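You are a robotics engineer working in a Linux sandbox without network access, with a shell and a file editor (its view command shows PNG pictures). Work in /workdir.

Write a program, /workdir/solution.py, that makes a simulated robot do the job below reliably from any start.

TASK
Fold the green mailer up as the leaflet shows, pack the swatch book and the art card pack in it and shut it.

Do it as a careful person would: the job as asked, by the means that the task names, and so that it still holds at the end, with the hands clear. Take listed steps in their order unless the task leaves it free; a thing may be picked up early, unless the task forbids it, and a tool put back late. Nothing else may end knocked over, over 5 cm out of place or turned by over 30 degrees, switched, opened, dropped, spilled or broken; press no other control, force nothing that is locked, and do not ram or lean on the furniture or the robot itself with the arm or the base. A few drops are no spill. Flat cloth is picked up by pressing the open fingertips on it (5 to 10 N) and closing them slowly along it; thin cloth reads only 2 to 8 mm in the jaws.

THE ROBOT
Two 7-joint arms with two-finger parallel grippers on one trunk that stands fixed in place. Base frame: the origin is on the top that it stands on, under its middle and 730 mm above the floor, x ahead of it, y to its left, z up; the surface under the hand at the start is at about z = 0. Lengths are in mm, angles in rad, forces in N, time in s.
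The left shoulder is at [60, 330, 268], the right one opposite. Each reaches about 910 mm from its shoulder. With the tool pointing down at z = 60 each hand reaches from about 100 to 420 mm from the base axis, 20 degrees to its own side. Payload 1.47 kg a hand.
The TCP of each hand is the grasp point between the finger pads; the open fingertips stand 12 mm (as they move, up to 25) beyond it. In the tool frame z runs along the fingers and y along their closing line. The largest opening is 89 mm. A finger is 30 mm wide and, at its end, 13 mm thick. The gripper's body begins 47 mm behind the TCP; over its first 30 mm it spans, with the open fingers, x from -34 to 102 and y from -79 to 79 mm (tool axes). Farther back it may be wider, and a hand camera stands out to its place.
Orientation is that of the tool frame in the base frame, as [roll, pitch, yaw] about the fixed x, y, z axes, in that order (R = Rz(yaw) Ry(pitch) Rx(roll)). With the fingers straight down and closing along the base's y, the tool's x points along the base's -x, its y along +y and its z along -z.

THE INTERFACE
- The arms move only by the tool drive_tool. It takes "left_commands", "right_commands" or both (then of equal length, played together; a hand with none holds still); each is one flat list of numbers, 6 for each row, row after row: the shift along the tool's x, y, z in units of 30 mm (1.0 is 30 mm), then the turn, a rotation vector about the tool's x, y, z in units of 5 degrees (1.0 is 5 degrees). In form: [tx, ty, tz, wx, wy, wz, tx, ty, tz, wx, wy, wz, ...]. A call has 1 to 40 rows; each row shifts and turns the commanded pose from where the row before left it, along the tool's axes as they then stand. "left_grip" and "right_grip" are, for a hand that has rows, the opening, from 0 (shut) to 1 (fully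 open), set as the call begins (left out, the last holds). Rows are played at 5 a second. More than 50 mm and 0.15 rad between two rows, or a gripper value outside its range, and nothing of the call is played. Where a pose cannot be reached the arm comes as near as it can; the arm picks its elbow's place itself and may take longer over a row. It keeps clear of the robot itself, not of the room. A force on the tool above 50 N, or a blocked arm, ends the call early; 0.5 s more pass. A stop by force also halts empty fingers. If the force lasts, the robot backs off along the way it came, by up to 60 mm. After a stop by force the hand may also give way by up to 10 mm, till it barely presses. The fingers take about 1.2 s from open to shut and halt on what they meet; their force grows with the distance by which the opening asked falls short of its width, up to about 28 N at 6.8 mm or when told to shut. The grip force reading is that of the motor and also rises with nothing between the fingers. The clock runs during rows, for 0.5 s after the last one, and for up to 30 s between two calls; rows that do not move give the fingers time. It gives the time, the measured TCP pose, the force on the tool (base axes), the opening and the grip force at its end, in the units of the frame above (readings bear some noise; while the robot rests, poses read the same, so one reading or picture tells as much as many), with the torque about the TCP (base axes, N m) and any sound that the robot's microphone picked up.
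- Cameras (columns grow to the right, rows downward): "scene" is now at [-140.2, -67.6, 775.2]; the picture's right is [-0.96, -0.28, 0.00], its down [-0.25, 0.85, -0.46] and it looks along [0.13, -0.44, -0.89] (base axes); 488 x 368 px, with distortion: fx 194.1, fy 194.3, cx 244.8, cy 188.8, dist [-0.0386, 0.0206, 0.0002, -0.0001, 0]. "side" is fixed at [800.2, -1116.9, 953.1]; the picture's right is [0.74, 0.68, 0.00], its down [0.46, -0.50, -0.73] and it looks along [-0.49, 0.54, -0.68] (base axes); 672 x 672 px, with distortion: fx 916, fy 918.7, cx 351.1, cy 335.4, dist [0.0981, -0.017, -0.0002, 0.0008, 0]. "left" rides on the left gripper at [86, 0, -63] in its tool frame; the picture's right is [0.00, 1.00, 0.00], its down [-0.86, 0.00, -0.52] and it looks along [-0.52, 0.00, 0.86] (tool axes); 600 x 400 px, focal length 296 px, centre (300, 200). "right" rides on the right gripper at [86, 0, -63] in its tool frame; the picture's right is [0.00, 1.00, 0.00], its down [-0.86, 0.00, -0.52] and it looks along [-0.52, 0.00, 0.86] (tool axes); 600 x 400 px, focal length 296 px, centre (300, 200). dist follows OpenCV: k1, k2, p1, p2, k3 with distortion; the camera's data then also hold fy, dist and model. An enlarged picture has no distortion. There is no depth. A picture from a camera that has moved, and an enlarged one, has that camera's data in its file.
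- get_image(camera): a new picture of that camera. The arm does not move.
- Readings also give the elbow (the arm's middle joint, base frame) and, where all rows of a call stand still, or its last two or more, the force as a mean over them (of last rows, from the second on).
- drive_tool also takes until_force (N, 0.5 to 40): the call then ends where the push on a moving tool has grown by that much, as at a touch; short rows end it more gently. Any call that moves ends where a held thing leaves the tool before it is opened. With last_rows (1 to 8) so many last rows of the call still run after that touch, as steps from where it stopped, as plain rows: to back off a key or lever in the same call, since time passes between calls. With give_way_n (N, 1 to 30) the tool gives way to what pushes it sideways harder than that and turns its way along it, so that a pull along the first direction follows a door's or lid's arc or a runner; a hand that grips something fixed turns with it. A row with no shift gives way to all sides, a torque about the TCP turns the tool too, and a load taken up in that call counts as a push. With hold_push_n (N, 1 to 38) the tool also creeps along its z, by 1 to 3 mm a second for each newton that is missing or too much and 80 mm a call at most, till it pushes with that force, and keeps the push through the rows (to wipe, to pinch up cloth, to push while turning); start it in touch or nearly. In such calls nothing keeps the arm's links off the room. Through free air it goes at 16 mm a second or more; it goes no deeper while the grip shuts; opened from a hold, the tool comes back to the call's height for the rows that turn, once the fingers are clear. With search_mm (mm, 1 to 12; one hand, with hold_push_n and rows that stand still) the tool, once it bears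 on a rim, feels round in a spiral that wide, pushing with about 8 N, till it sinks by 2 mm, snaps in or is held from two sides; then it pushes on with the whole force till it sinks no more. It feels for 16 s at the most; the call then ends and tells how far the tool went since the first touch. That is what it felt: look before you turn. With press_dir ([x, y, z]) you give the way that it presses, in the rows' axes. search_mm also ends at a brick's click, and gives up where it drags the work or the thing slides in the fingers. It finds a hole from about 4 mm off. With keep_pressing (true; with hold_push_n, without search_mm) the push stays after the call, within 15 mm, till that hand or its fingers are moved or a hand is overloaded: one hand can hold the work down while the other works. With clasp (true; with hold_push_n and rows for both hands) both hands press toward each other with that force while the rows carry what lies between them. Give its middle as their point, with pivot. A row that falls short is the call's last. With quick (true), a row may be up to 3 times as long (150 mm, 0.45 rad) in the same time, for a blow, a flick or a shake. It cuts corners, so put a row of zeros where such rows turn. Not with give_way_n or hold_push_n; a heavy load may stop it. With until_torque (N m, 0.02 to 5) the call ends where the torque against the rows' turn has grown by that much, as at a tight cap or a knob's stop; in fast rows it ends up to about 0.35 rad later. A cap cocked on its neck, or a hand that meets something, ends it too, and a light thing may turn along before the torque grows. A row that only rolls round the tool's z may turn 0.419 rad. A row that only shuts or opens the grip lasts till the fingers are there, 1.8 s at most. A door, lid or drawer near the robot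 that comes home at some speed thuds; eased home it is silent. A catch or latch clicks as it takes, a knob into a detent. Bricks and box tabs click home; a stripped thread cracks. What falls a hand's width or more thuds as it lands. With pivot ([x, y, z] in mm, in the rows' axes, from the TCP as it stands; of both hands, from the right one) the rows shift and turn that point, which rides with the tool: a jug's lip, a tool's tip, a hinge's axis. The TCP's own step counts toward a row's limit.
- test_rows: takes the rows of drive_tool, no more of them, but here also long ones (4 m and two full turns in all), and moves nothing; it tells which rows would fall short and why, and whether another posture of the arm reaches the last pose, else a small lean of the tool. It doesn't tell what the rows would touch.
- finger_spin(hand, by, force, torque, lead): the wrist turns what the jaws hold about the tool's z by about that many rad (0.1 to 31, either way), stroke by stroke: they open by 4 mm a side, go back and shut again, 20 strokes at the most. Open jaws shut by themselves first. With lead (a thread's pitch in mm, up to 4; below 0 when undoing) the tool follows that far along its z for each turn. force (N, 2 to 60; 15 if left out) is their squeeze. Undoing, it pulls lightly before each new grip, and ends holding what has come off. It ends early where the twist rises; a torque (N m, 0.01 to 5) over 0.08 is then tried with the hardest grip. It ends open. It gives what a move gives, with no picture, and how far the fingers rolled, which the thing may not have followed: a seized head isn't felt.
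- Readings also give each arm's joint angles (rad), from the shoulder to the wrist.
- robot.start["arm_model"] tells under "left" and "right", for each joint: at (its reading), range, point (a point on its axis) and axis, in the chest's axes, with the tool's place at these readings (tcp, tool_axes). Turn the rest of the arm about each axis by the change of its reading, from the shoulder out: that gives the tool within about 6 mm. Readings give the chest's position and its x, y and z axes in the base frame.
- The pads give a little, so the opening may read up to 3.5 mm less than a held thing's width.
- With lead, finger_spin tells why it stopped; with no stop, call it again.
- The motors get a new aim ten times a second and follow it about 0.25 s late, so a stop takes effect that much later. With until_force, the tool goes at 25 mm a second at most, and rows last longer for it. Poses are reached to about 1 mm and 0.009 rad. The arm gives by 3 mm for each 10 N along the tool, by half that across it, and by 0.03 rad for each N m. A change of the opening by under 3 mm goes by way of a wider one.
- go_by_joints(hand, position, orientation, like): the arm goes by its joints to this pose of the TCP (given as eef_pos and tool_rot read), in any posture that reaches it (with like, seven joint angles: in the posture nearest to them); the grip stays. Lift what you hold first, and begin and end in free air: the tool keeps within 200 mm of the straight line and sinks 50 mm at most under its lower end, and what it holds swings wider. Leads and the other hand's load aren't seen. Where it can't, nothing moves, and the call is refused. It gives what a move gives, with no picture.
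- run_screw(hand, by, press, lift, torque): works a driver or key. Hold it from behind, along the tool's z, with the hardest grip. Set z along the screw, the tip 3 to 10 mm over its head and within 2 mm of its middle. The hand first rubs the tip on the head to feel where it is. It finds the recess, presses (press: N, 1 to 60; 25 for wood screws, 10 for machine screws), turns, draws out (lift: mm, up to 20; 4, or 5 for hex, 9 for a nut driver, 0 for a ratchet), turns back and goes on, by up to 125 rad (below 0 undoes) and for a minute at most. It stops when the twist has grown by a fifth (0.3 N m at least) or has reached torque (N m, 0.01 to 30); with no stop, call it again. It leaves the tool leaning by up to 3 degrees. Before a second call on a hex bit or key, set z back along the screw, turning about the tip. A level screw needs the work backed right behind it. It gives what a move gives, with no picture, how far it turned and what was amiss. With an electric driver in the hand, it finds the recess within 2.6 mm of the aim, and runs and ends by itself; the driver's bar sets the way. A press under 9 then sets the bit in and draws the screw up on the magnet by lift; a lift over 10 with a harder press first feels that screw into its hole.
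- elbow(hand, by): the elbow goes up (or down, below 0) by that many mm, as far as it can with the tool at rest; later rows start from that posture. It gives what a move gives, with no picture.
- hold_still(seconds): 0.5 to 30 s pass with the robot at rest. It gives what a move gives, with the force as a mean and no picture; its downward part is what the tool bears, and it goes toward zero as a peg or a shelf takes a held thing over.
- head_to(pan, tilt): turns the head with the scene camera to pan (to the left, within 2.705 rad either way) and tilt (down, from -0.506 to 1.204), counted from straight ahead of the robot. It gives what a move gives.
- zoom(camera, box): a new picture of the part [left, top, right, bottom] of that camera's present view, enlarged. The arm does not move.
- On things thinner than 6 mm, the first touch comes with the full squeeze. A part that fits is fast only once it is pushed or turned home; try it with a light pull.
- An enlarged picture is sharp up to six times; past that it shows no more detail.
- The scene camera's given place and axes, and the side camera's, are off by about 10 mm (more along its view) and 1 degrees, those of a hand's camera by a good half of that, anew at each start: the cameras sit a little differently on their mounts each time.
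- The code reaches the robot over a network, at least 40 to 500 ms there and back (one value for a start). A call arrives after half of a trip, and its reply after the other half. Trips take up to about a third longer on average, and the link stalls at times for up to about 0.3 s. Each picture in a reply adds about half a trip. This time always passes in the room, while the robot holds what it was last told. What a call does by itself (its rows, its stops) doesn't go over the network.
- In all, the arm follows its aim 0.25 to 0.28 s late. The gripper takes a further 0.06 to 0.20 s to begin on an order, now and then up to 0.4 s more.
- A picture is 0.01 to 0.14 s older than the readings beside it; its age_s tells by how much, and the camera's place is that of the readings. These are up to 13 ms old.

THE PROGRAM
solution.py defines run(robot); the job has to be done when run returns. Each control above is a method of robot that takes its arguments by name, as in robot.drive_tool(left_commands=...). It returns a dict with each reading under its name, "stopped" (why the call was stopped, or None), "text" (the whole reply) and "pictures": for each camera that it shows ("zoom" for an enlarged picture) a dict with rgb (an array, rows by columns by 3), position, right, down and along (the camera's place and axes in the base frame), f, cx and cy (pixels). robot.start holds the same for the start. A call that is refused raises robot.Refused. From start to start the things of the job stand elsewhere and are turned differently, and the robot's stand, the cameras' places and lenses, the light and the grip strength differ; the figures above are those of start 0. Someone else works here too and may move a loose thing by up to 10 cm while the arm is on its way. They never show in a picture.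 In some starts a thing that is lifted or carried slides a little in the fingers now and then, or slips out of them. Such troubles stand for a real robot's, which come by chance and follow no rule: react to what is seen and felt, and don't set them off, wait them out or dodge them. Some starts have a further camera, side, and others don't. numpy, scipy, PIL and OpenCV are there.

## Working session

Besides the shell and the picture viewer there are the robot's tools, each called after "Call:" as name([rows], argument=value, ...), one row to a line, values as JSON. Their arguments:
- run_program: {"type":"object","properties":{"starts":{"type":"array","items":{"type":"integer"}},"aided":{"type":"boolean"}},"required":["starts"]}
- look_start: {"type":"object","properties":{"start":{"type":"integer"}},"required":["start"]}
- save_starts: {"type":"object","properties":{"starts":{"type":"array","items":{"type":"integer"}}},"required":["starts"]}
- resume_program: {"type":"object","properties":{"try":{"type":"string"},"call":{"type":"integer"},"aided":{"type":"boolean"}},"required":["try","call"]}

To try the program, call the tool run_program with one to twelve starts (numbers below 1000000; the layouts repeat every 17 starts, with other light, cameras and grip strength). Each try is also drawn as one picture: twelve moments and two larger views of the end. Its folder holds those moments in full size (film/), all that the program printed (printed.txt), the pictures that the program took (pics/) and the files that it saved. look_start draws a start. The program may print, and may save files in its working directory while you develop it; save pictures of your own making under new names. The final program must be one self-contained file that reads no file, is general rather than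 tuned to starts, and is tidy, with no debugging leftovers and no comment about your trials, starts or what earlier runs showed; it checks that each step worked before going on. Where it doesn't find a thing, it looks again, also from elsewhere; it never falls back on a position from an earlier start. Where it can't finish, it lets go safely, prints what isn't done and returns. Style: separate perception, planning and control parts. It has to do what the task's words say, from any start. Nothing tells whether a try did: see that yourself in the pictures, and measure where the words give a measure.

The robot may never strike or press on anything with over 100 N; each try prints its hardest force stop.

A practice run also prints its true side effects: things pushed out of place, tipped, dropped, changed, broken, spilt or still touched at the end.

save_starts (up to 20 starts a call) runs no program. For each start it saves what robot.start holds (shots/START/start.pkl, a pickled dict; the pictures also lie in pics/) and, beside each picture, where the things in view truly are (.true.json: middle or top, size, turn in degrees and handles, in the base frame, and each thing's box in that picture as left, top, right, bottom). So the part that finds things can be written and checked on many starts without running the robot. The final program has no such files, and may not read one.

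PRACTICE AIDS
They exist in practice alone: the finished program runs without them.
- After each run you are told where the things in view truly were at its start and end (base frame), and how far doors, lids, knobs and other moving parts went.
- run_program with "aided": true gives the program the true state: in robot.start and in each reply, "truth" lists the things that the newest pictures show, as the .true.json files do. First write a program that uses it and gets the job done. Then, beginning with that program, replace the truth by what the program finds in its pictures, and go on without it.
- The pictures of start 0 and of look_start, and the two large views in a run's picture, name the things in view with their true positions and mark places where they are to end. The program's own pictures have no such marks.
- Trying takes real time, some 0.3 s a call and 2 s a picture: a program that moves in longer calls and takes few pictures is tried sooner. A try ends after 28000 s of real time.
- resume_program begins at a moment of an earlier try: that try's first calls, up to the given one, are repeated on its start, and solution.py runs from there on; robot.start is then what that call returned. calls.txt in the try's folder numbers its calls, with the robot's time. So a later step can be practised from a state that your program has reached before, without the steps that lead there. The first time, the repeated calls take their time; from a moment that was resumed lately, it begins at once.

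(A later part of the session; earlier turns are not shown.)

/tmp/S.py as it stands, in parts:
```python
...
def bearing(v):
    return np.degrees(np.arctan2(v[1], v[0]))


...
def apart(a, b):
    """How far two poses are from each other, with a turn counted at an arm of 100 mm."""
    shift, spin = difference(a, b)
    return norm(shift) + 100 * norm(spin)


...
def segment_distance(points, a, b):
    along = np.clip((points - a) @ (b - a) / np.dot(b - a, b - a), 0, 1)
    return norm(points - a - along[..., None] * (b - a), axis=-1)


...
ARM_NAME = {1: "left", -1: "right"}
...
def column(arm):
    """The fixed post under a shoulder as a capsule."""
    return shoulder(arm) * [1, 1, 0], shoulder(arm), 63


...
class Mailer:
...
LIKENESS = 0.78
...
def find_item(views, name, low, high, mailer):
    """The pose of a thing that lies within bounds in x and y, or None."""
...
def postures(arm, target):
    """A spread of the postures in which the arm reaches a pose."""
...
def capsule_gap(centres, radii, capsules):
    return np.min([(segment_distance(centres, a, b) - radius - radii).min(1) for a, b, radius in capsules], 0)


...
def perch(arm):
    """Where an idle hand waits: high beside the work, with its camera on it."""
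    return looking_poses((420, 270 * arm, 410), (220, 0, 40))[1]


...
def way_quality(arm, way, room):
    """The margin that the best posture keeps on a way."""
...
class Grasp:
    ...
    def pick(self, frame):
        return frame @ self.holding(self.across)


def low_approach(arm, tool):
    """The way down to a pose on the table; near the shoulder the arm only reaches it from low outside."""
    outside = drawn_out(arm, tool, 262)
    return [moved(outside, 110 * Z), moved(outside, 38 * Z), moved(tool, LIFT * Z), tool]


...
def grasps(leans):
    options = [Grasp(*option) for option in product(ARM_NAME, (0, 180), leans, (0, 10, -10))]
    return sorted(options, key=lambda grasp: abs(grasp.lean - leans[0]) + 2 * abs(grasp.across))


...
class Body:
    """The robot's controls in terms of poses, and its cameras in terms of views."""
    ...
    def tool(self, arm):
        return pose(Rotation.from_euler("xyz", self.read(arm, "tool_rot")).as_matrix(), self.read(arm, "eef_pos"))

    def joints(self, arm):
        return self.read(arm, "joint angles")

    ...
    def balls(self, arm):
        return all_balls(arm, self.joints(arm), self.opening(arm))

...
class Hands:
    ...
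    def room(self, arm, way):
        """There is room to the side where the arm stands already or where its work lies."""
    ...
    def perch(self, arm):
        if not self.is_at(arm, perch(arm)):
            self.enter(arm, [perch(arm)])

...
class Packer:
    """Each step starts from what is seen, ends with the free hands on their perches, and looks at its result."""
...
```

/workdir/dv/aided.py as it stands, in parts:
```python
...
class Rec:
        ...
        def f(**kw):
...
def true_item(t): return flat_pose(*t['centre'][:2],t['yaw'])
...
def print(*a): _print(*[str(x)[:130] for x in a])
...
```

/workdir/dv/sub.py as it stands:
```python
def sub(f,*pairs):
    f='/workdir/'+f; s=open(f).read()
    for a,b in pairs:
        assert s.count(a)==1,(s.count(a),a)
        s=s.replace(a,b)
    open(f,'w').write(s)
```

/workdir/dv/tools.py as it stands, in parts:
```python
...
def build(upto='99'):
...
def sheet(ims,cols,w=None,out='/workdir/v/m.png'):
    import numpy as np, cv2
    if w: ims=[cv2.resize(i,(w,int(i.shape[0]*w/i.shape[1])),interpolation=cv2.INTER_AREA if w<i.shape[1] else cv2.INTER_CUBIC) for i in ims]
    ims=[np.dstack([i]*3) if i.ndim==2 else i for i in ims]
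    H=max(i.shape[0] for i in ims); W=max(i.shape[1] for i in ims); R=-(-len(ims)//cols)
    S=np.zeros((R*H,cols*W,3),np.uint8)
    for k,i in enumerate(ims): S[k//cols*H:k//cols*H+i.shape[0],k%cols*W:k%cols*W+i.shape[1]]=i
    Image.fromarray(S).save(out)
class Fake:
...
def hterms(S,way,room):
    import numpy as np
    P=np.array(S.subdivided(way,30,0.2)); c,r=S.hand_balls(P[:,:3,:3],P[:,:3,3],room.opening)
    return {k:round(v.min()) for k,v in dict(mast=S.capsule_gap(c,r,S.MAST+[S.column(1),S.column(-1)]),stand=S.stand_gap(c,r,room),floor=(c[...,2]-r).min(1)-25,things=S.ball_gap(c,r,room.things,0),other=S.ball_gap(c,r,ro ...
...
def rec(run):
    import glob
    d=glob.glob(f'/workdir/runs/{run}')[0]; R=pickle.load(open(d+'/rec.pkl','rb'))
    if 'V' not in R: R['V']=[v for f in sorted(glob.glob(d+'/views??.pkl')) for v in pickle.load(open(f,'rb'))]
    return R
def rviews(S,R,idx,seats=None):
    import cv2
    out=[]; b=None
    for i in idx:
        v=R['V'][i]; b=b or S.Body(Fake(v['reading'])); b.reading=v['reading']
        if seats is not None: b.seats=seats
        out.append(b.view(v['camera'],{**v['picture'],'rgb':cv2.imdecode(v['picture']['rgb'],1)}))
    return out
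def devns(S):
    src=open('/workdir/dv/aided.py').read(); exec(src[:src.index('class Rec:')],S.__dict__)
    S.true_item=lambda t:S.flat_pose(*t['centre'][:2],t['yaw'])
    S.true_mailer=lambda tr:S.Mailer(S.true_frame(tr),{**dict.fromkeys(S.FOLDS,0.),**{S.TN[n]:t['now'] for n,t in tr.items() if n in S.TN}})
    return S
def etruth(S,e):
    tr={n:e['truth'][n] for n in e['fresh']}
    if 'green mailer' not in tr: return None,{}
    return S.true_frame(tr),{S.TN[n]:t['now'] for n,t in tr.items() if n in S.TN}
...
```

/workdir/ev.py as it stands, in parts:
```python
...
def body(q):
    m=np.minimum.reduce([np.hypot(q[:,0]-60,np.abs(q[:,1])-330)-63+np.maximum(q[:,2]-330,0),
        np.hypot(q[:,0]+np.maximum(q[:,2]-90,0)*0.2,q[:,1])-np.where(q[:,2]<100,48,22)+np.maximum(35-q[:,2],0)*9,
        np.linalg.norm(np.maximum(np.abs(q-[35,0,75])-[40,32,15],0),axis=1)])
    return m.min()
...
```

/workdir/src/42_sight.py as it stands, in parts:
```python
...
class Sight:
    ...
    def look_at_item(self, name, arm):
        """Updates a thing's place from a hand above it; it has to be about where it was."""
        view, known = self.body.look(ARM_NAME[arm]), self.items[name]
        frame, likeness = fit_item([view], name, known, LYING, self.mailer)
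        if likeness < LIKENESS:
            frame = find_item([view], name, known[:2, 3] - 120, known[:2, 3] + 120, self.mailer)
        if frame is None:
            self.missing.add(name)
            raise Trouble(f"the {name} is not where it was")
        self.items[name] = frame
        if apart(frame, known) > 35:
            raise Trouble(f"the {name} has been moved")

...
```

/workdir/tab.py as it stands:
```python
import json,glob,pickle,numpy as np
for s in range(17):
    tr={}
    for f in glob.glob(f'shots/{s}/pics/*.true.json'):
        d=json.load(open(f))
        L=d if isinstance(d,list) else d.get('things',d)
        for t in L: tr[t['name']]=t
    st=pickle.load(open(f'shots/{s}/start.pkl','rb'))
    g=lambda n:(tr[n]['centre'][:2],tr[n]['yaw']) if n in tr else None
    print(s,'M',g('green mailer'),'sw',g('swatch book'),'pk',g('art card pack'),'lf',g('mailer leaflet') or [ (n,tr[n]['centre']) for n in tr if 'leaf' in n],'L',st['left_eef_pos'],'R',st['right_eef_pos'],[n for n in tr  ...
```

View /workdir/v/m.png

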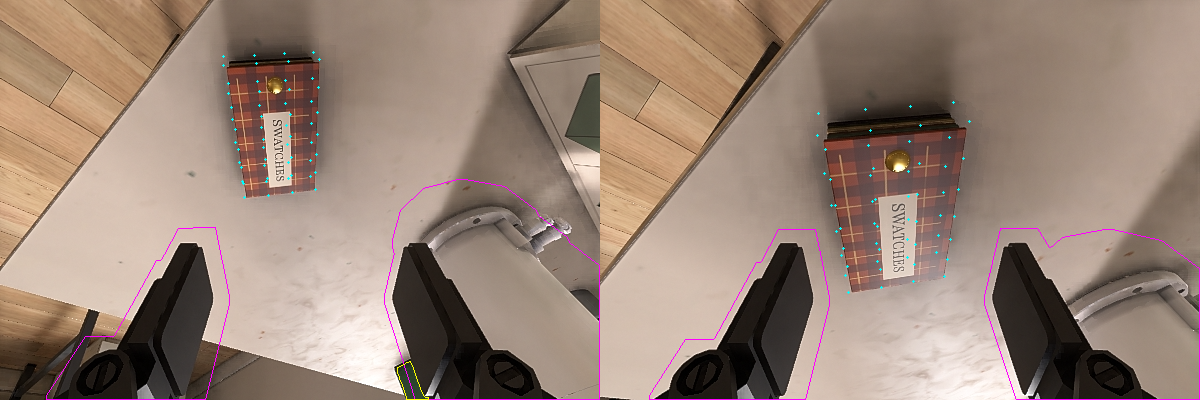

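```bash
cd /workdir; python3 - <<'E'
import sys; sys.path.insert(0,'dv')
from sub import sub
sub('src/42_sight.py',('''        if likeness < LIKENESS:
            frame = find_item([view], name, known[:2, 3] - 120, known[:2, 3] + 120, self.mailer)
''','''        if likeness < LIKENESS and (likeness < 0.6 or apart(frame, known) > 12):
            frame = find_item([view], name, known[:2, 3] - 120, known[:2, 3] + 120, self.mailer)
'''))
E
python3 tab.py; cat dv/dry.py; sed -n '/^== s0/,/^== s3/p' runs/080_start0/log.txt | cut -c1-125 | head -60
```

```text
0 M ([239.0, -383.0], 114.0) sw ([101.0, -643.0], -60.0) pk ([17.0, -121.0], 112.0) lf ([-201.0, -443.0], 88.0) L [460.0, -52.0, 254.7] R [68.2, -730.4, 234.6] []
1 M ([318.0, -295.0], 88.0) sw ([184.0, -553.0], 160.0) pk ([190.0, 22.0], 139.0) lf ([-138.0, -410.0], 88.0) L [513.6, -5.2, 238.7] R [68.2, -730.3, 298.6] []
2 M ([247.0, -350.0], 86.0) sw ([134.0, -732.0], 7.0) pk ([139.0, -112.0], 8.0) lf [] L [460.2, -48.4, 212.6] R [68.1, -730.3, 269.9] []
3 M ([265.0, -272.0], 84.0) sw ([247.0, -612.0], -96.0) pk ([94.0, -49.0], 80.0) lf [] L [459.4, -56.2, 212.4] R [68.3, -730.3, 342.6] []
4 M ([75.0, -149.0], -166.0) sw ([200.0, -546.0], 40.0) pk ([144.0, 44.0], 12.0) lf [] L [462.1, -27.9, 285.9] R [68.3, -730.6, 273.2] []
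5 M ([178.0, 62.0], 126.0) sw ([309.0, 343.0], -54.0) pk ([288.0, -306.0], -143.0) lf ([491.0, 12.0], -97.0) L [407.8, 219.0, 254.8] R [451.9, -99.8, 238.6] []
6 M ([265.0, -9.0], 92.0) sw ([246.0, -392.0], 88.0) pk ([262.0, 266.0], 38.0) lf [] L [384.9, 71.6, 289.4] R [391.5, -246.6, 329.9] []
7 M ([214.0, -49.0], 119.0) sw ([284.0, -487.0], -60.0) pk ([18.0, 129.0], 39.0) lf [('pan tray leaflet', [-206.0, -840.0, 393.0])] L [462.1, -24.4, 335.2] R [70.4, -730.4, 232.8] ['pan tray leaflet']
8 M ([272.0, -361.0], 93.0) sw ([200.0, -623.0], 134.0) pk ([161.0, -152.0], -102.0) lf [] L [462.5, -20.4, 301.0] R [68.2, -730.3, 258.9] []
9 M ([256.0, -192.0], 78.0) sw ([104.0, -594.0], 49.0) pk ([38.0, 115.0], 46.0) lf [('pan tray leaflet', [-206.0, -940.0, 393.0]), ('easel leaflet', [-206.0, -940.0, 83.0])] L [459.7, -55.5, 257.0] R [68.4, -730.3, 271.8] ['pan tray leaflet', 'easel leaflet']
10 M ([250.0, -441.0], 83.0) sw ([116.0, -681.0], -51.0) pk ([86.0, -160.0], -85.0) lf [] L [462.1, -25.5, 290.3] R [68.2, -730.4, 304.2] []
11 M ([183.0, -136.0], 67.0) sw ([235.0, -498.0], -14.0) pk ([239.0, 204.0], -97.0) lf [] L [455.3, -83.5, 305.8] R [68.3, -730.5, 342.3] []
12 M ([204.0, -270.0], 84.0) sw ([77.0, -607.0], -6.0) pk ([120.0, 33.0], -43.0) lf [] L [456.3, -75.2, 275.6] R [68.3, -730.3, 282.5] []
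13 M ([199.0, -258.0], 102.0) sw ([13.0, -612.0], -118.0) pk ([287.0, -50.0], -37.0) lf [] L [386.3, -64.3, 281.1] R [367.2, -520.7, 310.0] []
14 M ([238.0, -333.0], 89.0) sw ([101.0, -591.0], -56.0) pk ([282.0, 37.0], -168.0) lf [('easel leaflet', [-156.0, -990.0, 83.0])] L [462.8, -7.2, 299.5] R [68.3, -730.2, 305.1] ['easel leaflet']
15 M ([228.0, 437.0], 77.0) sw ([38.0, 677.0], -161.0) pk ([88.0, 101.0], 91.0) lf [] L [68.4, 730.4, 341.0] R [459.7, 54.0, 259.2] []
16 M ([227.0, -238.0], 111.0) sw ([32.0, -529.0], 84.0) pk ([230.0, 24.0], -138.0) lf [] L [461.9, -27.8, 290.0] R [68.2, -730.4, 271.3] []
"""kinematic dry run: python3 dv/dry.py layouts... ; env SET='NAME=val;..'"""
import sys,os; sys.path.insert(0,'/workdir/dv')
from tools import *
import numpy as np
S=build('59'); exec(os.environ.get('SET',''),S.__dict__)
from scipy.spatial.transform import Rotation as Rot
class Dry:
    class Refused(Exception): pass
    def __init__(s,k):
        s.start={a:b for a,b in start(k).items() if a!='pictures'}; s.r=dict(s.start); s.m={}; s.why={}; s.n=0
    def put(s,arm,q):
        n=S.ARM_NAME[arm]; ax,p,_,pts=S.kinematics(arm,q[None]); s.r[n+'_joint angles']=q.tolist(); s.r[n+'_eef_pos']=p[0].tolist(); s.r[n+'_tool_rot']=Rot.from_matrix(ax[0]).as_euler('xyz').tolist()
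        b=s.p.body; b.reading=s.r; room=S.Room(*b.balls(-arm),np.zeros((1,3))-500,900,b.opening(arm)); T=S.pose(ax[0],p[0])
        C=S.apply(T,np.vstack([S.block_corners(x) for x in S.hand_blocks(room.opening)])); c,r=S.arm_balls(arm,q[None])
        O=S.apply(S.inv(b.tool(-arm)),C)
        for k,v in dict(leaf=min(S.stand_gap(C[None],np.zeros(len(C)),room)[0],S.stand_gap(c,r,room)[0]),arm=S.arm_margin(arm,q[None],room)[0],mast=S.capsule_gap(C[None],0,S.MAST+[S.column(1),S.column(-1)])[0],
            other=min(S.block_distance(O,S.hand_blocks(b.opening(-arm))).min(),S.ball_gap(C[None],0,room.other_centres[:-10],room.other_radii[:-10])[0]),wide=465-max(abs(C[:,1]).max(),(abs(c[0,:,1])+r).max())).items():
            if v<s.m.get(k,999):
                s.m[k]=v; s.why[k]=f"{n[0]}{p[0].round().astype(int).tolist()}".replace(' ','')+(min(terms(S,arm,q[None],room).items(),key=lambda t:t[1][0])[0] +str(q.round(1)).replace('  ',' ') if k=='arm' else '')
    def rep(s,stopped=None,text=''): s.n+=1; return {**s.r,'stopped':stopped,'text':text}
    def drive_tool(s,until_force=None,**kw):
        for arm,n in S.ARM_NAME.items():
            if n+'_commands' not in kw: continue
            if n+'_grip' in kw: s.r[n+'_width']=max(kw[n+'_grip']*89,s.inhand)
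            P=s.p.body.aim[arm].copy(); q=np.array(s.r[n+'_joint angles']); rows=np.reshape(kw[n+'_commands'],(-1,6))
            if until_force in(4,8) and s.inhand>3: until_force=None
            if until_force: rows=rows[:len(rows)*6//11+1]
            for r in rows:
                P=P@S.pose(Rot.from_rotvec(np.radians(r[3:]*5)).as_matrix(),r[:3]*30); q,left=S.converge(arm,q[None],P,3); q=q[0]
                if np.abs(r).max()>0: s.put(arm,q)
            f=-s.p.mailer.frame[:3,1]*5 if s.p.mailer else np.zeros(3); s.r[n+'_ft_force']=[f[0],f[1],30]
        return s.rep('as was asked' if until_force else None,'heard: click, click')
    inhand=3
    def go_by_joints(s,hand,position,orientation,like):
        arm=1 if hand=='left' else -1; q0=np.array(s.r[hand+'_joint angles'])
        for t in np.linspace(0,1,9)[1:]: s.put(arm,q0+t*(np.array(like)-q0))
        return s.rep()
    def hold_still(s,seconds): return s.rep()
def dry(k,only=None):
    R=Dry(k); p=R.p=S.Packer(R); T=truth0(k); sg=p.sight; out=[]
    def survey():
        f=lambda t:S.flat_pose(*t['centre'][:2],t['yaw'])
        sg.mailer=S.Mailer(f(T['green mailer']),dict.fromkeys(S.FOLDS,np.float64(0))); sg.items={n:f(T[n]) for n in S.ITEMS}
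    def look(name,arm): R.inhand=52
    sg.table_views=sg.mailer_views=lambda:[]; sg.find_missing=lambda v:(survey(),sg.missing.clear()); sg.observe=lambda drift:sg.mailer.folds.update({n:np.float64(a) for n,a in sg.mailer.folds.items()}); sg.look_at_item=look; sg.look_at_held=lambda n,a,g:g; sg.calibrate=lambda *a:True; sg.confirm=lambda:None; sg.look_in_box=p.body.look=lambda n:None
    raw=S.plan_transfer.raw if hasattr(S.plan_transfer,'raw') else S.plan_transfer
    def pt(*a,**kw):
        t=raw(*a,**kw)
        if sys._getframe(2).f_code.co_name=='quality': return t
        if t.margin<float(os.environ.get('EX',-999)): print(k,R.step,a[0],round(t.margin)); explain(S,*a); sys.stdout.flush()
        R.m['plan']=min(R.m.get('plan',999),t.margin); return t
    pt.raw=raw; S.plan_transfer=pt
    for name,f,_ in p.steps():
        R.m={}; R.inhand=3; R.step=name; t=time.time(); err=''
        try: f()
        except S.Trouble as e: err='TROUBLE '+str(e)
        bad=' '.join(f"{a}={b:.0f}{R.why.get(a,'') if WHY else ''}" for a,b in R.m.items() if b<LIM)
        if (bad or err) and not name.startswith('find'): out.append(f"{k:2} {name[:24]:24} {bad} {err}".replace("'",''))
        if err or name.startswith(STOP): break
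    return out+[f'{k:2} side {p.side} calls {R.n}']
WHY=os.environ.get('WHY','1')=='1'; LIM=float(os.environ.get('LIM',5)); STOP=os.environ.get('STOP','zz')
if __name__=='__main__':
    from multiprocessing import Pool
    with Pool(os.cpu_count()) as P:
        for o in P.map(dry,[int(a) for a in sys.argv[1:]] or range(17)): print('\n'.join(o))
== s0 @0 find the mailer and th F1 (239,-383,114)  
19  put the things go_by l p[414, 219, 444] w89 F[1, -1, 0][1, -1, 0]  
20  put the things go_by l p[414, 232, 451] w89 F[-1, 0, -1][0, -1, 0]  
21  put the things go_by r p[105, -644, 156] w89 F[0, 0, 0][0, 0, -1]  
22  put the things drive r p[106, -644, 141] w72 F[0, 0, 0][0, 0, 1]  
-- e3 look_at_item  swa -1.0,-1.3,-0.2  2s
24  put the things drive r p[101, -647, 60] w72 F[1, 1, 1][0, 0, 0]  
-- e4 look_at_item  swa -1.8,-1.0,0.1  2s
26  put the things drive r p[102, -646, 31] w72 F[1, 0, -1][-1, 1, 1]  
27  put the things drive r p[102, -646, 31] w52 F[0, 0, 1][-1, -1, 0]  
28  put the things drive r p[258, -47, 60] w52 F[0, 0, 0][0, 0, 0]  
29  put the things drive r p[259, 290, 61] w52 F[-1, 0, 0][0, 0, 0]  
-- e5 look_at_held  swa -2.4,0.1,0.1  2s
31  put the things drive r p[260, 290, 60] w52 F[0, 0, 0][-1, 0, 0]  
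32  put the things drive r p[260, 290, 31] w52 F[0, 0, -1][0, 0, 1] stopped in row 9 (right hand): the force on the tool chan
33  put the things drive r p[260, 290, 31] w67 F[0, 1, 0][-1, 0, 1]  
34  put the things drive r p[262, 290, 141] w67 F[0, 0, 0][0, -1, 0]  
-- e6 look_at_item  swa -1.3,-1.2,-0.1  2s
36  put the things drive r p[303, 12, 193] w67 F[-1, 0, 1][0, 0, 0]  
37  put the things go_by r p[359, -188, 381] w67 F[1, 1, 0][0, 1, 0]  
38  put the things go_by l p[414, 218, 444] w89 F[0, 0, 0][0, 0, 0]  
39  put the things go_by r p[413, -218, 444] w67 F[0, 0, 0][0, 1, 0]  
40  put the things go_by r p[414, -232, 451] w67 F[0, 1, 0][-1, 0, 0]  
41  put the things go_by l p[205, 52, 182] w89 F[0, -1, 0][0, -1, 0]  
42  put the things drive l p[24, -120, 155] w72 F[0, 0, 0][0, 0, 0]  left hand out of reach, approached as far as the arm can
43  put the things drive l p[24, -121, 154] w72 F[0, 0, 1][0, 0, 0]  left hand out of reach, approached as far as the arm can
== s1 @18 put the things aside F1 (239,-383,114)  TROUBLE the left hand fell short v14
47  put the things drive l p[24, -121, 154] w82 F[1, 0, 0][-1, 0, 0]  
48  put the things drive l p[29, -130, 216] w82 F[0, 1, 0][0, 0, 1]  left hand out of reach, approached as far as the arm can
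49  put the things drive l p[29, -130, 216] w82 F[0, 1, 1][-1, 0, 0]  left hand out of reach, approached as far as the arm ca
50  put the things drive l p[29, -130, 216] w82 F[0, -1, 1][-1, 0, 0]  left hand out of reach, approached as far as the arm c
51  put the things drive l p[29, -130, 216] w82 F[-1, 1, -1][1, 0, 0]  left hand out of reach, approached as far as the arm c
52  put the things drive l p[29, -130, 216] w82 F[0, 2, -1][0, 0, 0]  left hand out of reach, approached as far as the arm ca
53  put the things drive l p[29, -130, 216] w82 F[-1, 0, 0][1, 0, -1]  left hand out of reach, approached as far as the arm c
54  put the things go_by l p[342, 177, 272] w82 F[0, 0, -1][0, 1, 0]  
55  put the things drive l p[359, 188, 380] w82 F[-1, 0, 0][0, 0, 0]  
56  put the things go_by r p[413, -218, 444] w67 F[0, 0, 0][0, 1, 0]  
57  put the things go_by r p[359, -188, 381] w67 F[1, 0, 1][0, 2, 0]  
-- e7 observe  s1.00 0.0,4.0,-0.3   6s
63  put the things go_by r p[413, -218, 444] w67 F[-1, 0, -1][0, 0, 0]  
64  put the things go_by r p[414, -233, 450] w67 F[0, 0, 1][0, 0, 0]  
65  put the things go_by l p[205, 52, 182] w82 F[-1, 0, 0][0, 1, 0]  
66  put the things drive l p[25, -121, 157] w72 F[0, 0, 0][0, 0, 0]  left hand out of reach, approached as far as the arm can
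67  DEV1.8[2.6, 0.4, -1.1, 2.0, 0.5, 1.2, 0.1] put the things drive l p[19, -125, 140] w72 F[0, 0, 0][0, -1, 0]  
68  put the things elbow l p[18, -125, 140] w72 F[0, 0, 0][0, 0, 0]  
-- e8 look_at_item  art 3.0,0.7,-0.2  2s
70  put the things drive l p[18, -124, 91] w72 F[0, 0, 0][-1, 0, 0]  left hand out of reach, approached as far as the arm can
71  put the things drive l p[17, -122, 60] w72 F[0, 0, -1][0, 0, 0]  
-- e9 look_at_item  art 2.6,0.4,-0.1  2s
73  put the things drive l p[16, -122, 30] w72 F[0, 0, 0][0, 0, 0]  
74  put the things drive l p[16, -122, 30] w54 F[0, 1, 0][0, 1, 0]  
75 WIDE492[1.8, -0.3, -1.1, 2.7, -0.3, 0.8, 0.6] put the things drive l p[256, 131, 60] w54 F[1, 0, 0][0, 0, 1] stopped in ro
76 WIDE476[1.7, -0.3, -1.0, 2.7, -0.2, 0.8, 0.5] put the things elbow l p[257, 132, 60] w54 F[0, 0, -1][0, 0, 0]  
== s2 @62 put the things aside F1 (239,-383,114)  TROUBLE stopped in row 29 (left hand): the arm was blocked (forearm on some
80  put the things drive l p[258, 131, 30] w54 F[-1, 0, 0][0, -1, 0] stopped in row 12 (left hand): the force on the tool cha
81  put the things drive l p[257, 131, 30] w64 F[0, 0, 0][0, 0, 0]  
82 WIDE492[1.6, -0.3, -0.9, 2.7, -0.3, 0.9, 0.5] put the things drive l p[266, 127, 93] w64 F[0, 0, -2][0, 0, 0] stopped in r
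83 WIDE477[1.4, -0.3, -0.7, 2.7, -0.2, 0.9, 0.5] put the things elbow l p[266, 127, 93] w64 F[0, 0, -1][0, 0, 0]  
84  put the things go_by l p[359, 188, 461] w64 F[-1, 0, 0][0, 1, 0]  
85  put the things drive l p[358, 188, 382] w64 F[0, -1, 0][0, 1, 0]  
```

```bash
cd /workdir; cat > /tmp/a.py <<'E'
import sys; sys.path.insert(0,'/workdir/dv')
from tools import *
import numpy as np, cv2
S=devns(build('59'))
R=rec('080_start0')
for v in R['V']:
    if v['call'] in(44,69,72):
        b=S.Body(Fake(v['reading'])); c,r=b.balls(1); oc,orr=b.balls(-1); T=b.tool(1)
        print(v['call'],T[:3,3].round(),'x',T[:3,0].round(2),'z',T[:3,2].round(2),b.joints(1).round(2),b.joints(-1).round(2))
        g=np.linalg.norm(c[:,None]-oc,axis=2)-r[:,None]-orr
        for k in np.argsort(g.min(1))[:4]: print('  ball',k,len(r),c[k].round(),r[k],'other',g[k].argmin(),oc[g[k].argmin()].round(),g[k].min().round())
        a,bb,rad=S.column(-1); d=S.segment_distance(c,a,bb)-rad-r; print('  column',d.argmin(),d.min().round(), 'mast',S.capsule_gap(c[None],r,S.MAST).round())
# options
st=pickle.loads(R['states'][1])[2]; v=R['V'][14]
p=S.Packer(Fake(v['reading'])); p.sight.mailer=S.Mailer(*st['m']); vars(p.sight).update(st['extra'])
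for a in(1,-1):
    q=S.postures(a,S.perch(a)); q=q[np.abs(q[:,2]).argmin()]; p.body.reading[S.ARM_NAME[a]+'_joint angles']=q; p.body.aim[a]=S.perch(a)
fr=p.sight.items['art card pack']; print(fr[:3,3],S.bearing(fr[:3,0]))
for g in S.grasps((0,12,-12,22,30)):
    way=S.low_approach(g.arm,g.pick(fr)); room=p.hands.room(g.arm,way); q=S.way_quality(g.arm,way,room)
    if q>-15: print(g,round(q),hterms(S,way,room))
E
python3 /tmp/a.py
```

```text
44 [  24. -121.  154.] x [ 0.36 -0.91 -0.21] z [-0.07  0.2  -0.98] [ 1.02  0.21  0.63  2.03 -0.04  1.14  0.47] [ 1.27  0.16 -1.27  1.3   0.29  2.2   1.12]
  ball 23 38 [  43. -169.  398.] 46.0 other 2 [  66. -311.  396.] 39.0
  ball 24 38 [  40. -162.  363.] 48.0 other 1 [  27. -309.  332.] 45.0
  ball 25 38 [  37. -155.  327.] 48.0 other 1 [  27. -309.  332.] 49.0
  ball 31 38 [  62. -216.  209.] 28.0 other 0 [ -12. -308.  268.] 50.0
  column 31 23.0 mast [56.]
69 [  18. -125.  140.] x [ 0.36 -0.91 -0.21] z [-0.08  0.19 -0.98] [ 2.62  0.41 -1.1   2.01  0.46  1.19  0.1 ] [ 1.3   0.16 -1.3   1.31  0.29  2.19  1.11]
  ball 23 38 [  39. -173.  384.] 46.0 other 2 [  65. -311.  396.] 37.0
  ball 24 38 [  36. -166.  349.] 48.0 other 1 [  27. -310.  332.] 40.0
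  ball 25 38 [  33. -159.  313.] 48.0 other 1 [  27. -310.  332.] 47.0
  ball 31 38 [  57. -220.  195.] 28.0 other 0 [ -12. -310.  268.] 53.0
  column 31 19.0 mast [9.]
72 [  17. -122.   60.] x [ 0.36 -0.91 -0.21] z [-0.08  0.19 -0.98] [ 2.39  0.48 -0.81  2.08  0.51  0.99  0.07] [ 1.3   0.16 -1.3   1.31  0.29  2.19  1.11]
  ball 23 38 [  36. -171.  305.] 46.0 other 1 [  27. -310.  332.] 38.0
  ball 24 38 [  34. -164.  269.] 48.0 other 0 [ -12. -310.  268.] 51.0
  ball 25 38 [  31. -157.  234.] 48.0 other 0 [ -12. -310.  268.] 60.0
  ball 22 38 [   8. -141.  311.] 46.0 other 1 [  27. -310.  332.] 68.0
  column 31 21.0 mast [-11.]
[  16.23 -121.35    0.  ] 111.77067923916216
Grasp(arm=1, end=0, lean=0, across=0) -9 {'mast': -14, 'stand': 9, 'floor': -13, 'things': 1}
Grasp(arm=1, end=180, lean=0, across=0) 20 {'stand': 9, 'floor': -13, 'things': 1}
Grasp(arm=-1, end=180, lean=0, across=0) -8 {'mast': -10, 'stand': 10, 'floor': -14, 'things': -2}
Grasp(arm=1, end=0, lean=-12, across=0) 14 {'mast': 9, 'stand': 10, 'floor': -13, 'things': 1}
Grasp(arm=1, end=180, lean=12, across=0) 15 {'mast': 18, 'stand': 10, 'floor': -13, 'things': 1}
Grasp(arm=1, end=180, lean=-12, across=0) -6 {'mast': 15, 'stand': 8, 'floor': -13, 'things': 1}
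Grasp(arm=1, end=0, lean=0, across=10) -15 {'mast': -20, 'stand': 15, 'floor': -20, 'things': 0}
Grasp(arm=1, end=0, lean=0, across=-10) -5 {'mast': -10, 'stand': 3, 'floor': -20, 'things': 0}
Grasp(arm=1, end=180, lean=0, across=10) 6 {'stand': 3, 'floor': -20, 'things': 0, 'other': 22}
Grasp(arm=1, end=180, lean=0, across=-10) 30 {'stand': 15, 'floor': -20, 'things': 0}
Grasp(arm=-1, end=180, lean=0, across=10) 3 {'mast': -2, 'stand': 4, 'floor': -21, 'things': -2}
Grasp(arm=1, end=0, lean=-12, across=10) 8 {'mast': 3, 'stand': 16, 'floor': -20, 'things': 1}
Grasp(arm=1, end=180, lean=12, across=-10) 26 {'mast': 23, 'stand': 16, 'floor': -20, 'things': 1}
Grasp(arm=1, end=180, lean=-12, across=-10) 14 {'mast': 9, 'stand': 14, 'floor': -20, 'things': 1}
Grasp(arm=1, end=180, lean=22, across=-10) -1 {'mast': 11, 'stand': 17, 'floor': -21, 'things': 1}
```

```bash
cd /workdir; grep -E "DEV|WIDE4[7-9]|short" runs/080_start{2,3,7,9,10,15,22}/log.txt runs/079_start*/log.txt | sed 's/left hand out of reach, approached as far as the arm can//; s/right hand out of reach, approached as far as the arm can//; s/runs\///; s/log.txt://' | cut -c1-200 | head -40; sed -n '/^== s14/,$p' runs/080_start15/log.txt | grep -E "^--|^==|shut the" | head -42 | cut -c1-150
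```

```text
080_start3/28  DEV1.5[2.4, 0.8, -2.1, 2.9, 0.8, 1.1, 2.7] put the things drive l p[260, 290, 60] w54 F[-1, 0, 0][0, -1, 0]  
080_start7/175  DEV1.0[1.0, 0.0, 0.7, 2.2, -0.0, 0.9, -1.4] stand the long drive l p[-18, -123, 174] w0 F[0, 0, 0][-2, 0, 25]  
080_start9/128 WIDE473[0.6, -0.7, 0.5, 2.8, 0.7, 0.8, 1.9] raise the fron drive r p[188, -40, 150] w0 F[1, 0, 0][-1, 0, 0]  
080_start9/175  DEV1.0[1.0, 0.0, 0.7, 2.2, -0.0, 0.9, -1.4] stand the long drive l p[-16, -124, 174] w0 F[1, 0, 0][-2, -1, 24]  
080_start10/28 WIDE470[0.2, -0.4, -0.1, 3.0, 0.0, 0.8, 0.2] put the things drive l p[260, 290, 61] w56 F[0, 0, -1][0, 0, 0]  
080_start10/30 WIDE472[0.2, -0.5, -0.1, 3.0, 0.0, 0.8, 0.2] put the things drive l p[262, 290, 61] w56 F[0, 0, -1][-1, 1, -1]  
080_start10/33 WIDE471[0.2, -0.5, -0.1, 2.7, 0.0, 1.1, 0.2] put the things drive l p[317, 280, 142] w67 F[1, 0, 1][0, 0, 0]  
079_start0/21 put the things drive l p[25, -122, 158] w72 F[0, 0, 0][0, -1, 0]  : row 9 (row 9: the arm would meet the other arm; short by 7.0 mm and 0.0 rad)
079_start0/24 put the things drive l p[17, -122, 105] w72 F[1, 0, 0][1, 0, -1]  : row 2 (row 2: the arm would meet the robot's body; short by 12.0 mm and 0.0 rad)
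== s14 @401 pack the art card pack F1 (235,0,90) tr89 tl92 li3 fer89 fel89 or90 ol90 ir90 il88 
-- e53 confirm  0.4,-0.3,0.2   3s
-- e54 observe  s0.91 0.9,0.2,-0.4   5s
-- e55 observe  s0.88 0.5,-0.5,-0.6   6s
== s15 @427 fold the tuck flap F6 (223,30,125) fel89 fr87 il88 tl92 ol90 bel89 ba84 fer89 ir90 tr89 
-- e56 observe  s0.75 3.2,-0.4,-0.6   4s
== s16 @448 fold the right wing F17 (223,30,125) fel90 fr87 il88 tl91 ol90 bel90 ba91 fer90 ir90 tr89 
-- e57 observe  s0.89 0.2,-0.7,-0.3   5s
-- e58 confirm  0.1,-1.0,-0.5   3s
-- e59 observe  s0.90 0.3,-0.3,-0.4   7s
-- e60 observe  s0.94 0.3,-0.4,0.1   5s
== s17 @462 fold the left wing F11 (222,-29,55) fer90 fr87 ir90 tr89 or90 ber90 wr93 ba91 fel90 il88 tl91 
493  shut the lid drive r p[292, 22, 50] w3 F[0, -1, 0][-1, -2, 4]  
494  shut the lid drive r p[292, 23, 50] w44 F[0, 0, -1][0, 0, 1]  
495  shut the lid drive r p[326, 14, 135] w44 F[0, 0, 0][-1, 0, 0]  
496  shut the lid go_by r p[360, -188, 381] w44 F[0, 1, 1][-1, 0, 1]  
-- e61 observe  s0.88 0.4,-0.5,-0.2   6s
500  shut the lid go_by r p[274, -72, 251] w44 F[0, 0, 0][0, 0, 0]  
501  shut the lid drive r p[189, 74, 236] w44 F[0, 0, 0][0, 0, 0]  
-- e62 confirm  0.2,-0.5,-0.2   3s
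504  shut the lid drive r p[189, 74, 235] w44 F[0, 0, 0][0, 0, 0]  
505  shut the lid drive r p[190, 75, 192] w44 F[0, 0, 0][0, 0, 3]  
506  shut the lid drive r p[190, 75, 176] w40 F[0, 1, 0][1, 1, 5]  
507  shut the lid drive r p[190, 75, 166] w31 F[0, 0, 0][2, 0, 3]  
508  shut the lid drive r p[274, 75, 96] w32 F[0, 0, 0][2, -1, 5]  
509  shut the lid drive r p[275, 76, 99] w39 F[0, 0, 0][-1, 1, 2]  
510  shut the lid drive r p[278, 74, 103] w42 F[0, 0, 0][-1, 0, 3]  
511  shut the lid drive r p[286, 74, 107] w56 F[0, 1, -2][-1, 1, 1]  
512  shut the lid drive r p[290, 75, 112] w66 F[0, 0, 0][1, 0, 1]  
513  shut the lid drive r p[294, 76, 85] w69 F[1, 0, 0][-6, -2, 13]  
514  shut the lid drive r p[296, 75, 94] w66 F[0, -1, -1][1, -1, 3]  
515  shut the lid drive r p[295, 73, 161] w66 F[1, 1, 0][0, 0, -1]  
516  shut the lid go_by r p[359, -188, 381] w66 F[0, 0, 0][-1, 0, 0]  
-- e63 observe  s0.88 0.5,-0.4,-0.0 il85+5  5s
== s18 @492 shut the lid F15 (265,75,90) tu65 wl88 li47 tl94 fel90 ol90 il85 wr93 fr87 bel90 tr89 ba91 TROUBLE the lid panel stands at 47 degrees v146
-- e64 observe  s0.90 0.6,-0.4,0.1 il85+5  6s
526  shut the lid go_by r p[350, 76, 180] w66 F[0, 0, 0][0, 0, 0]  
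527  shut the lid drive r p[351, 76, 166] w44 F[0, 0, 0][1, 0, 0]  
-- e65 confirm  0.5,-0.5,0.2   3s
530  shut the lid drive r p[351, 76, 166] w44 F[-1, 0, -1][1, 0, 0]  
531  shut the lid drive r p[316, 75, 137] w44 F[0, 0, 0][1, 1, 1]  
532  shut the lid drive r p[269, 74, 159] w40 F[0, 1, 0][1, 1, 0]  
```

```bash
cd /workdir; grep -E "look_in_box|look_at_held|^== s1[34]" runs/080_start15/log.txt | cut -c1-120;  grep -E "look_in_box|look_at_held|^== s(1[4-9]|2)" runs/080_start3/log.txt | cut -c1-140; grep -E "shut the|press the" runs/080_start3/log.txt | sed -n 12,34p | cut -c1-100; cat > /tmp/a.py <<'E'
import sys; sys.path.insert(0,'/workdir/dv')
from tools import *
import numpy as np, cv2
S=devns(build('59'))
R=rec('080_start15')
for k in (57,60,61,63):
    e=R['events'][k]; F,f=etruth(S,e); print(k,{n:(S.inv(F)@S.true_item(e['truth'][n]))[:2,3].round(1).tolist()+[round(S.bearing((S.inv(F)@S.true_item(e['truth'][n]))[:3,0])),e['truth'][n]['centre'][2]] for n in S.ITEMS},{n:round(a) for n,a in f.items() if n[:4] in('wing','tuck','lid','back','fron') and 'ear' not in n})
V=rviews(S,R,R['events'][61]['views']+[146,147,148])
sheet([v.rgb.astype(np.uint8) for v in V],3,450)
E
python3 /tmp/a.py
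```

```text
-- e5 look_at_held  art -10.0,-0.8,0.0  2s
-- e44 look_at_held  swa -5.3,-0.1,0.3  2s
-- e46 look_in_box  swa 0.5,-0.4,0.9  7s
== s13 @371 pack the swatch book F1 (235,3,90) tl92 tr89 li3 fel89 fer89 ol90 il88 or90 ir90 
-- e50 look_at_held  art 0.1,0.5,0.8  2s
-- e52 look_in_box  art -0.8,-0.1,0.6  6s
== s14 @401 pack the art card pack F1 (235,0,90) tr89 tl92 li3 fer89 fel89 or90 ol90 ir90 il88 
-- e5 look_at_held  art -2.3,-0.2,-0.2  2s
== s2 @35 bring the blank before F8 (221,-5,98)  
-- e46 look_at_held  swa 18.9,0.8,-0.0  2s
-- e48 look_in_box  swa 0.1,0.0,-0.3  6s
== s14 @395 pack the swatch book F2 (220,11,91) tl88 tr93 fel89 fer89 ol90 il92 or90 ir86 
-- e52 look_at_held  art -2.2,0.4,-0.7  2s
-- e53 look_at_held  art -2.3,-0.1,0.0  2s
-- e54 look_at_held  art -1.8,0.3,0.5  2s
== s15 @424 pack the art card pack F2 (221,11,91) tr93 ir86 or90 ber89 fer89 ba85 fr88 tl88 il92 TROUBLE the art card pack does not go down 
-- e58 look_in_box  art 1.1,0.3,1.0  5s
== s16 @471 pack the art card pack F0 (221,9,90) tl88 tr93 fel89 fer89 ol90 il92 or90 ir86 
== s17 @477 fold the tuck flap F13 (220,-32,55) fer89 fr86 ir87 tr93 or90 ber89 ba84 fel89 il92 tl88 
== s18 @498 fold the left wing F12 (220,-31,55) fer89 fr87 ir87 tr92 or90 ber90 ba90 fel89 il92 tl87 
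== s19 @514 fold the right wing F9 (222,31,125) fel89 fr87 il92 tl87 ol90 bel90 wl93 ba91 fer89 ir87 tr92 
== s20 @544 shut the lid F8 (244,-73,90) tr92 li88 fer89 wr89 or90 ir87 tu91 fr87 ber90 tl87 fel89 ba91 
== s21 @571 press the lid home F26 (245,-75,90) tr92 li91 fer89 wr89 or90 ir87 fr87 tu88 ber90 tl87 fel89 ba91 
561  shut the lid drive l p[274, -74, 100] w39 F[0, 0, 2][0, 0, 0]  
562  shut the lid drive l p[276, -76, 104] w42 F[-2, -1, 3][0, 0, -1]  
563  shut the lid drive l p[285, -75, 109] w56 F[0, 0, 2][-1, -1, -1]  
564  shut the lid drive l p[288, -76, 112] w66 F[1, 0, 2][0, 0, 0]  
565  shut the lid drive l p[294, -76, 82] w67 F[-1, 0, 8][1, 1, 0]  
566  shut the lid drive l p[296, -76, 94] w66 F[0, 0, 0][0, 0, -1]  
567  shut the lid drive l p[294, -75, 161] w66 F[0, 0, 0][0, 0, 0]  
568  shut the lid go_by l p[359, 188, 381] w66 F[0, -1, 0][0, 0, 1]  
== s20 @544 shut the lid F8 (244,-73,90) tr92 li88 fer89 wr89 or90 ir87 tu91 fr87 ber90 tl87 fel89 b
572  press the lid  go_by l p[283, -73, 167] w66 F[1, 0, -1][0, 0, 0]  
573  press the lid  drive l p[283, -73, 153] w0 F[0, 1, 0][-1, 0, 0]  
576  press the lid  drive l p[282, -73, 123] w0 F[0, 1, -1][-1, -1, 1]  
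577  press the lid  drive l p[283, -74, 84] w0 F[0, 0, 1][0, 0, 0] stopped in row 14 (left hand): th
578  press the lid  drive l p[284, -74, 84] w0 F[-3, 3, 8][0, 0, 0]  
579  press the lid  drive l p[284, -76, 84] w0 F[-3, 6, 16][0, 1, -1]  
580  press the lid  drive l p[284, -76, 84] w0 F[-3, 6, 20][0, 0, 0]  
581  press the lid  drive l p[284, -76, 84] w0 F[-3, 7, 21][0, 0, 0]  
582  press the lid  drive l p[284, -76, 84] w0 F[-4, 10, 24][0, 0, 0]  
584  press the lid  drive l p[283, -73, 84] w0 F[0, 1, 1][0, 0, 0]  
585  press the lid  drive l p[285, -72, 144] w0 F[0, 1, 1][0, 1, 1]  
586  press the lid  go_by l p[358, 188, 381] w0 F[0, 0, 0][0, 1, 1]  
== s21 @571 press the lid home F26 (245,-75,90) tr92 li91 fer89 wr89 or90 ir87 fr87 tu88 ber90 tl87 
57 {'swatch book': [39.1, 4.7, 91, 12.0], 'art card pack': [-33.0, 2.9, -89, 12.0]} {'tuck': 49, 'wing right': 93, 'wing left': 0, 'lid': -1}
60 {'swatch book': [39.2, 5.4, 92, 12.0], 'art card pack': [-32.3, 2.9, -89, 12.0]} {'front': 87, 'wing right': 93, 'back': 91, 'lid': -1}
61 {'swatch book': [38.9, 5.6, 92, 12.0], 'art card pack': [-32.1, 3.0, -89, 12.0]} {'tuck': 49, 'wing left': 84, 'lid': -1, 'wing right': 93, 'front': 87}
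63 {'swatch book': [42.4, 5.6, 91, 12.0], 'art card pack': [-34.6, 5.2, -89, 12.0]} {'tuck': 65, 'wing left': 88, 'lid': 47, 'wing right': 93, 'front': 87, 'back': 91}
```

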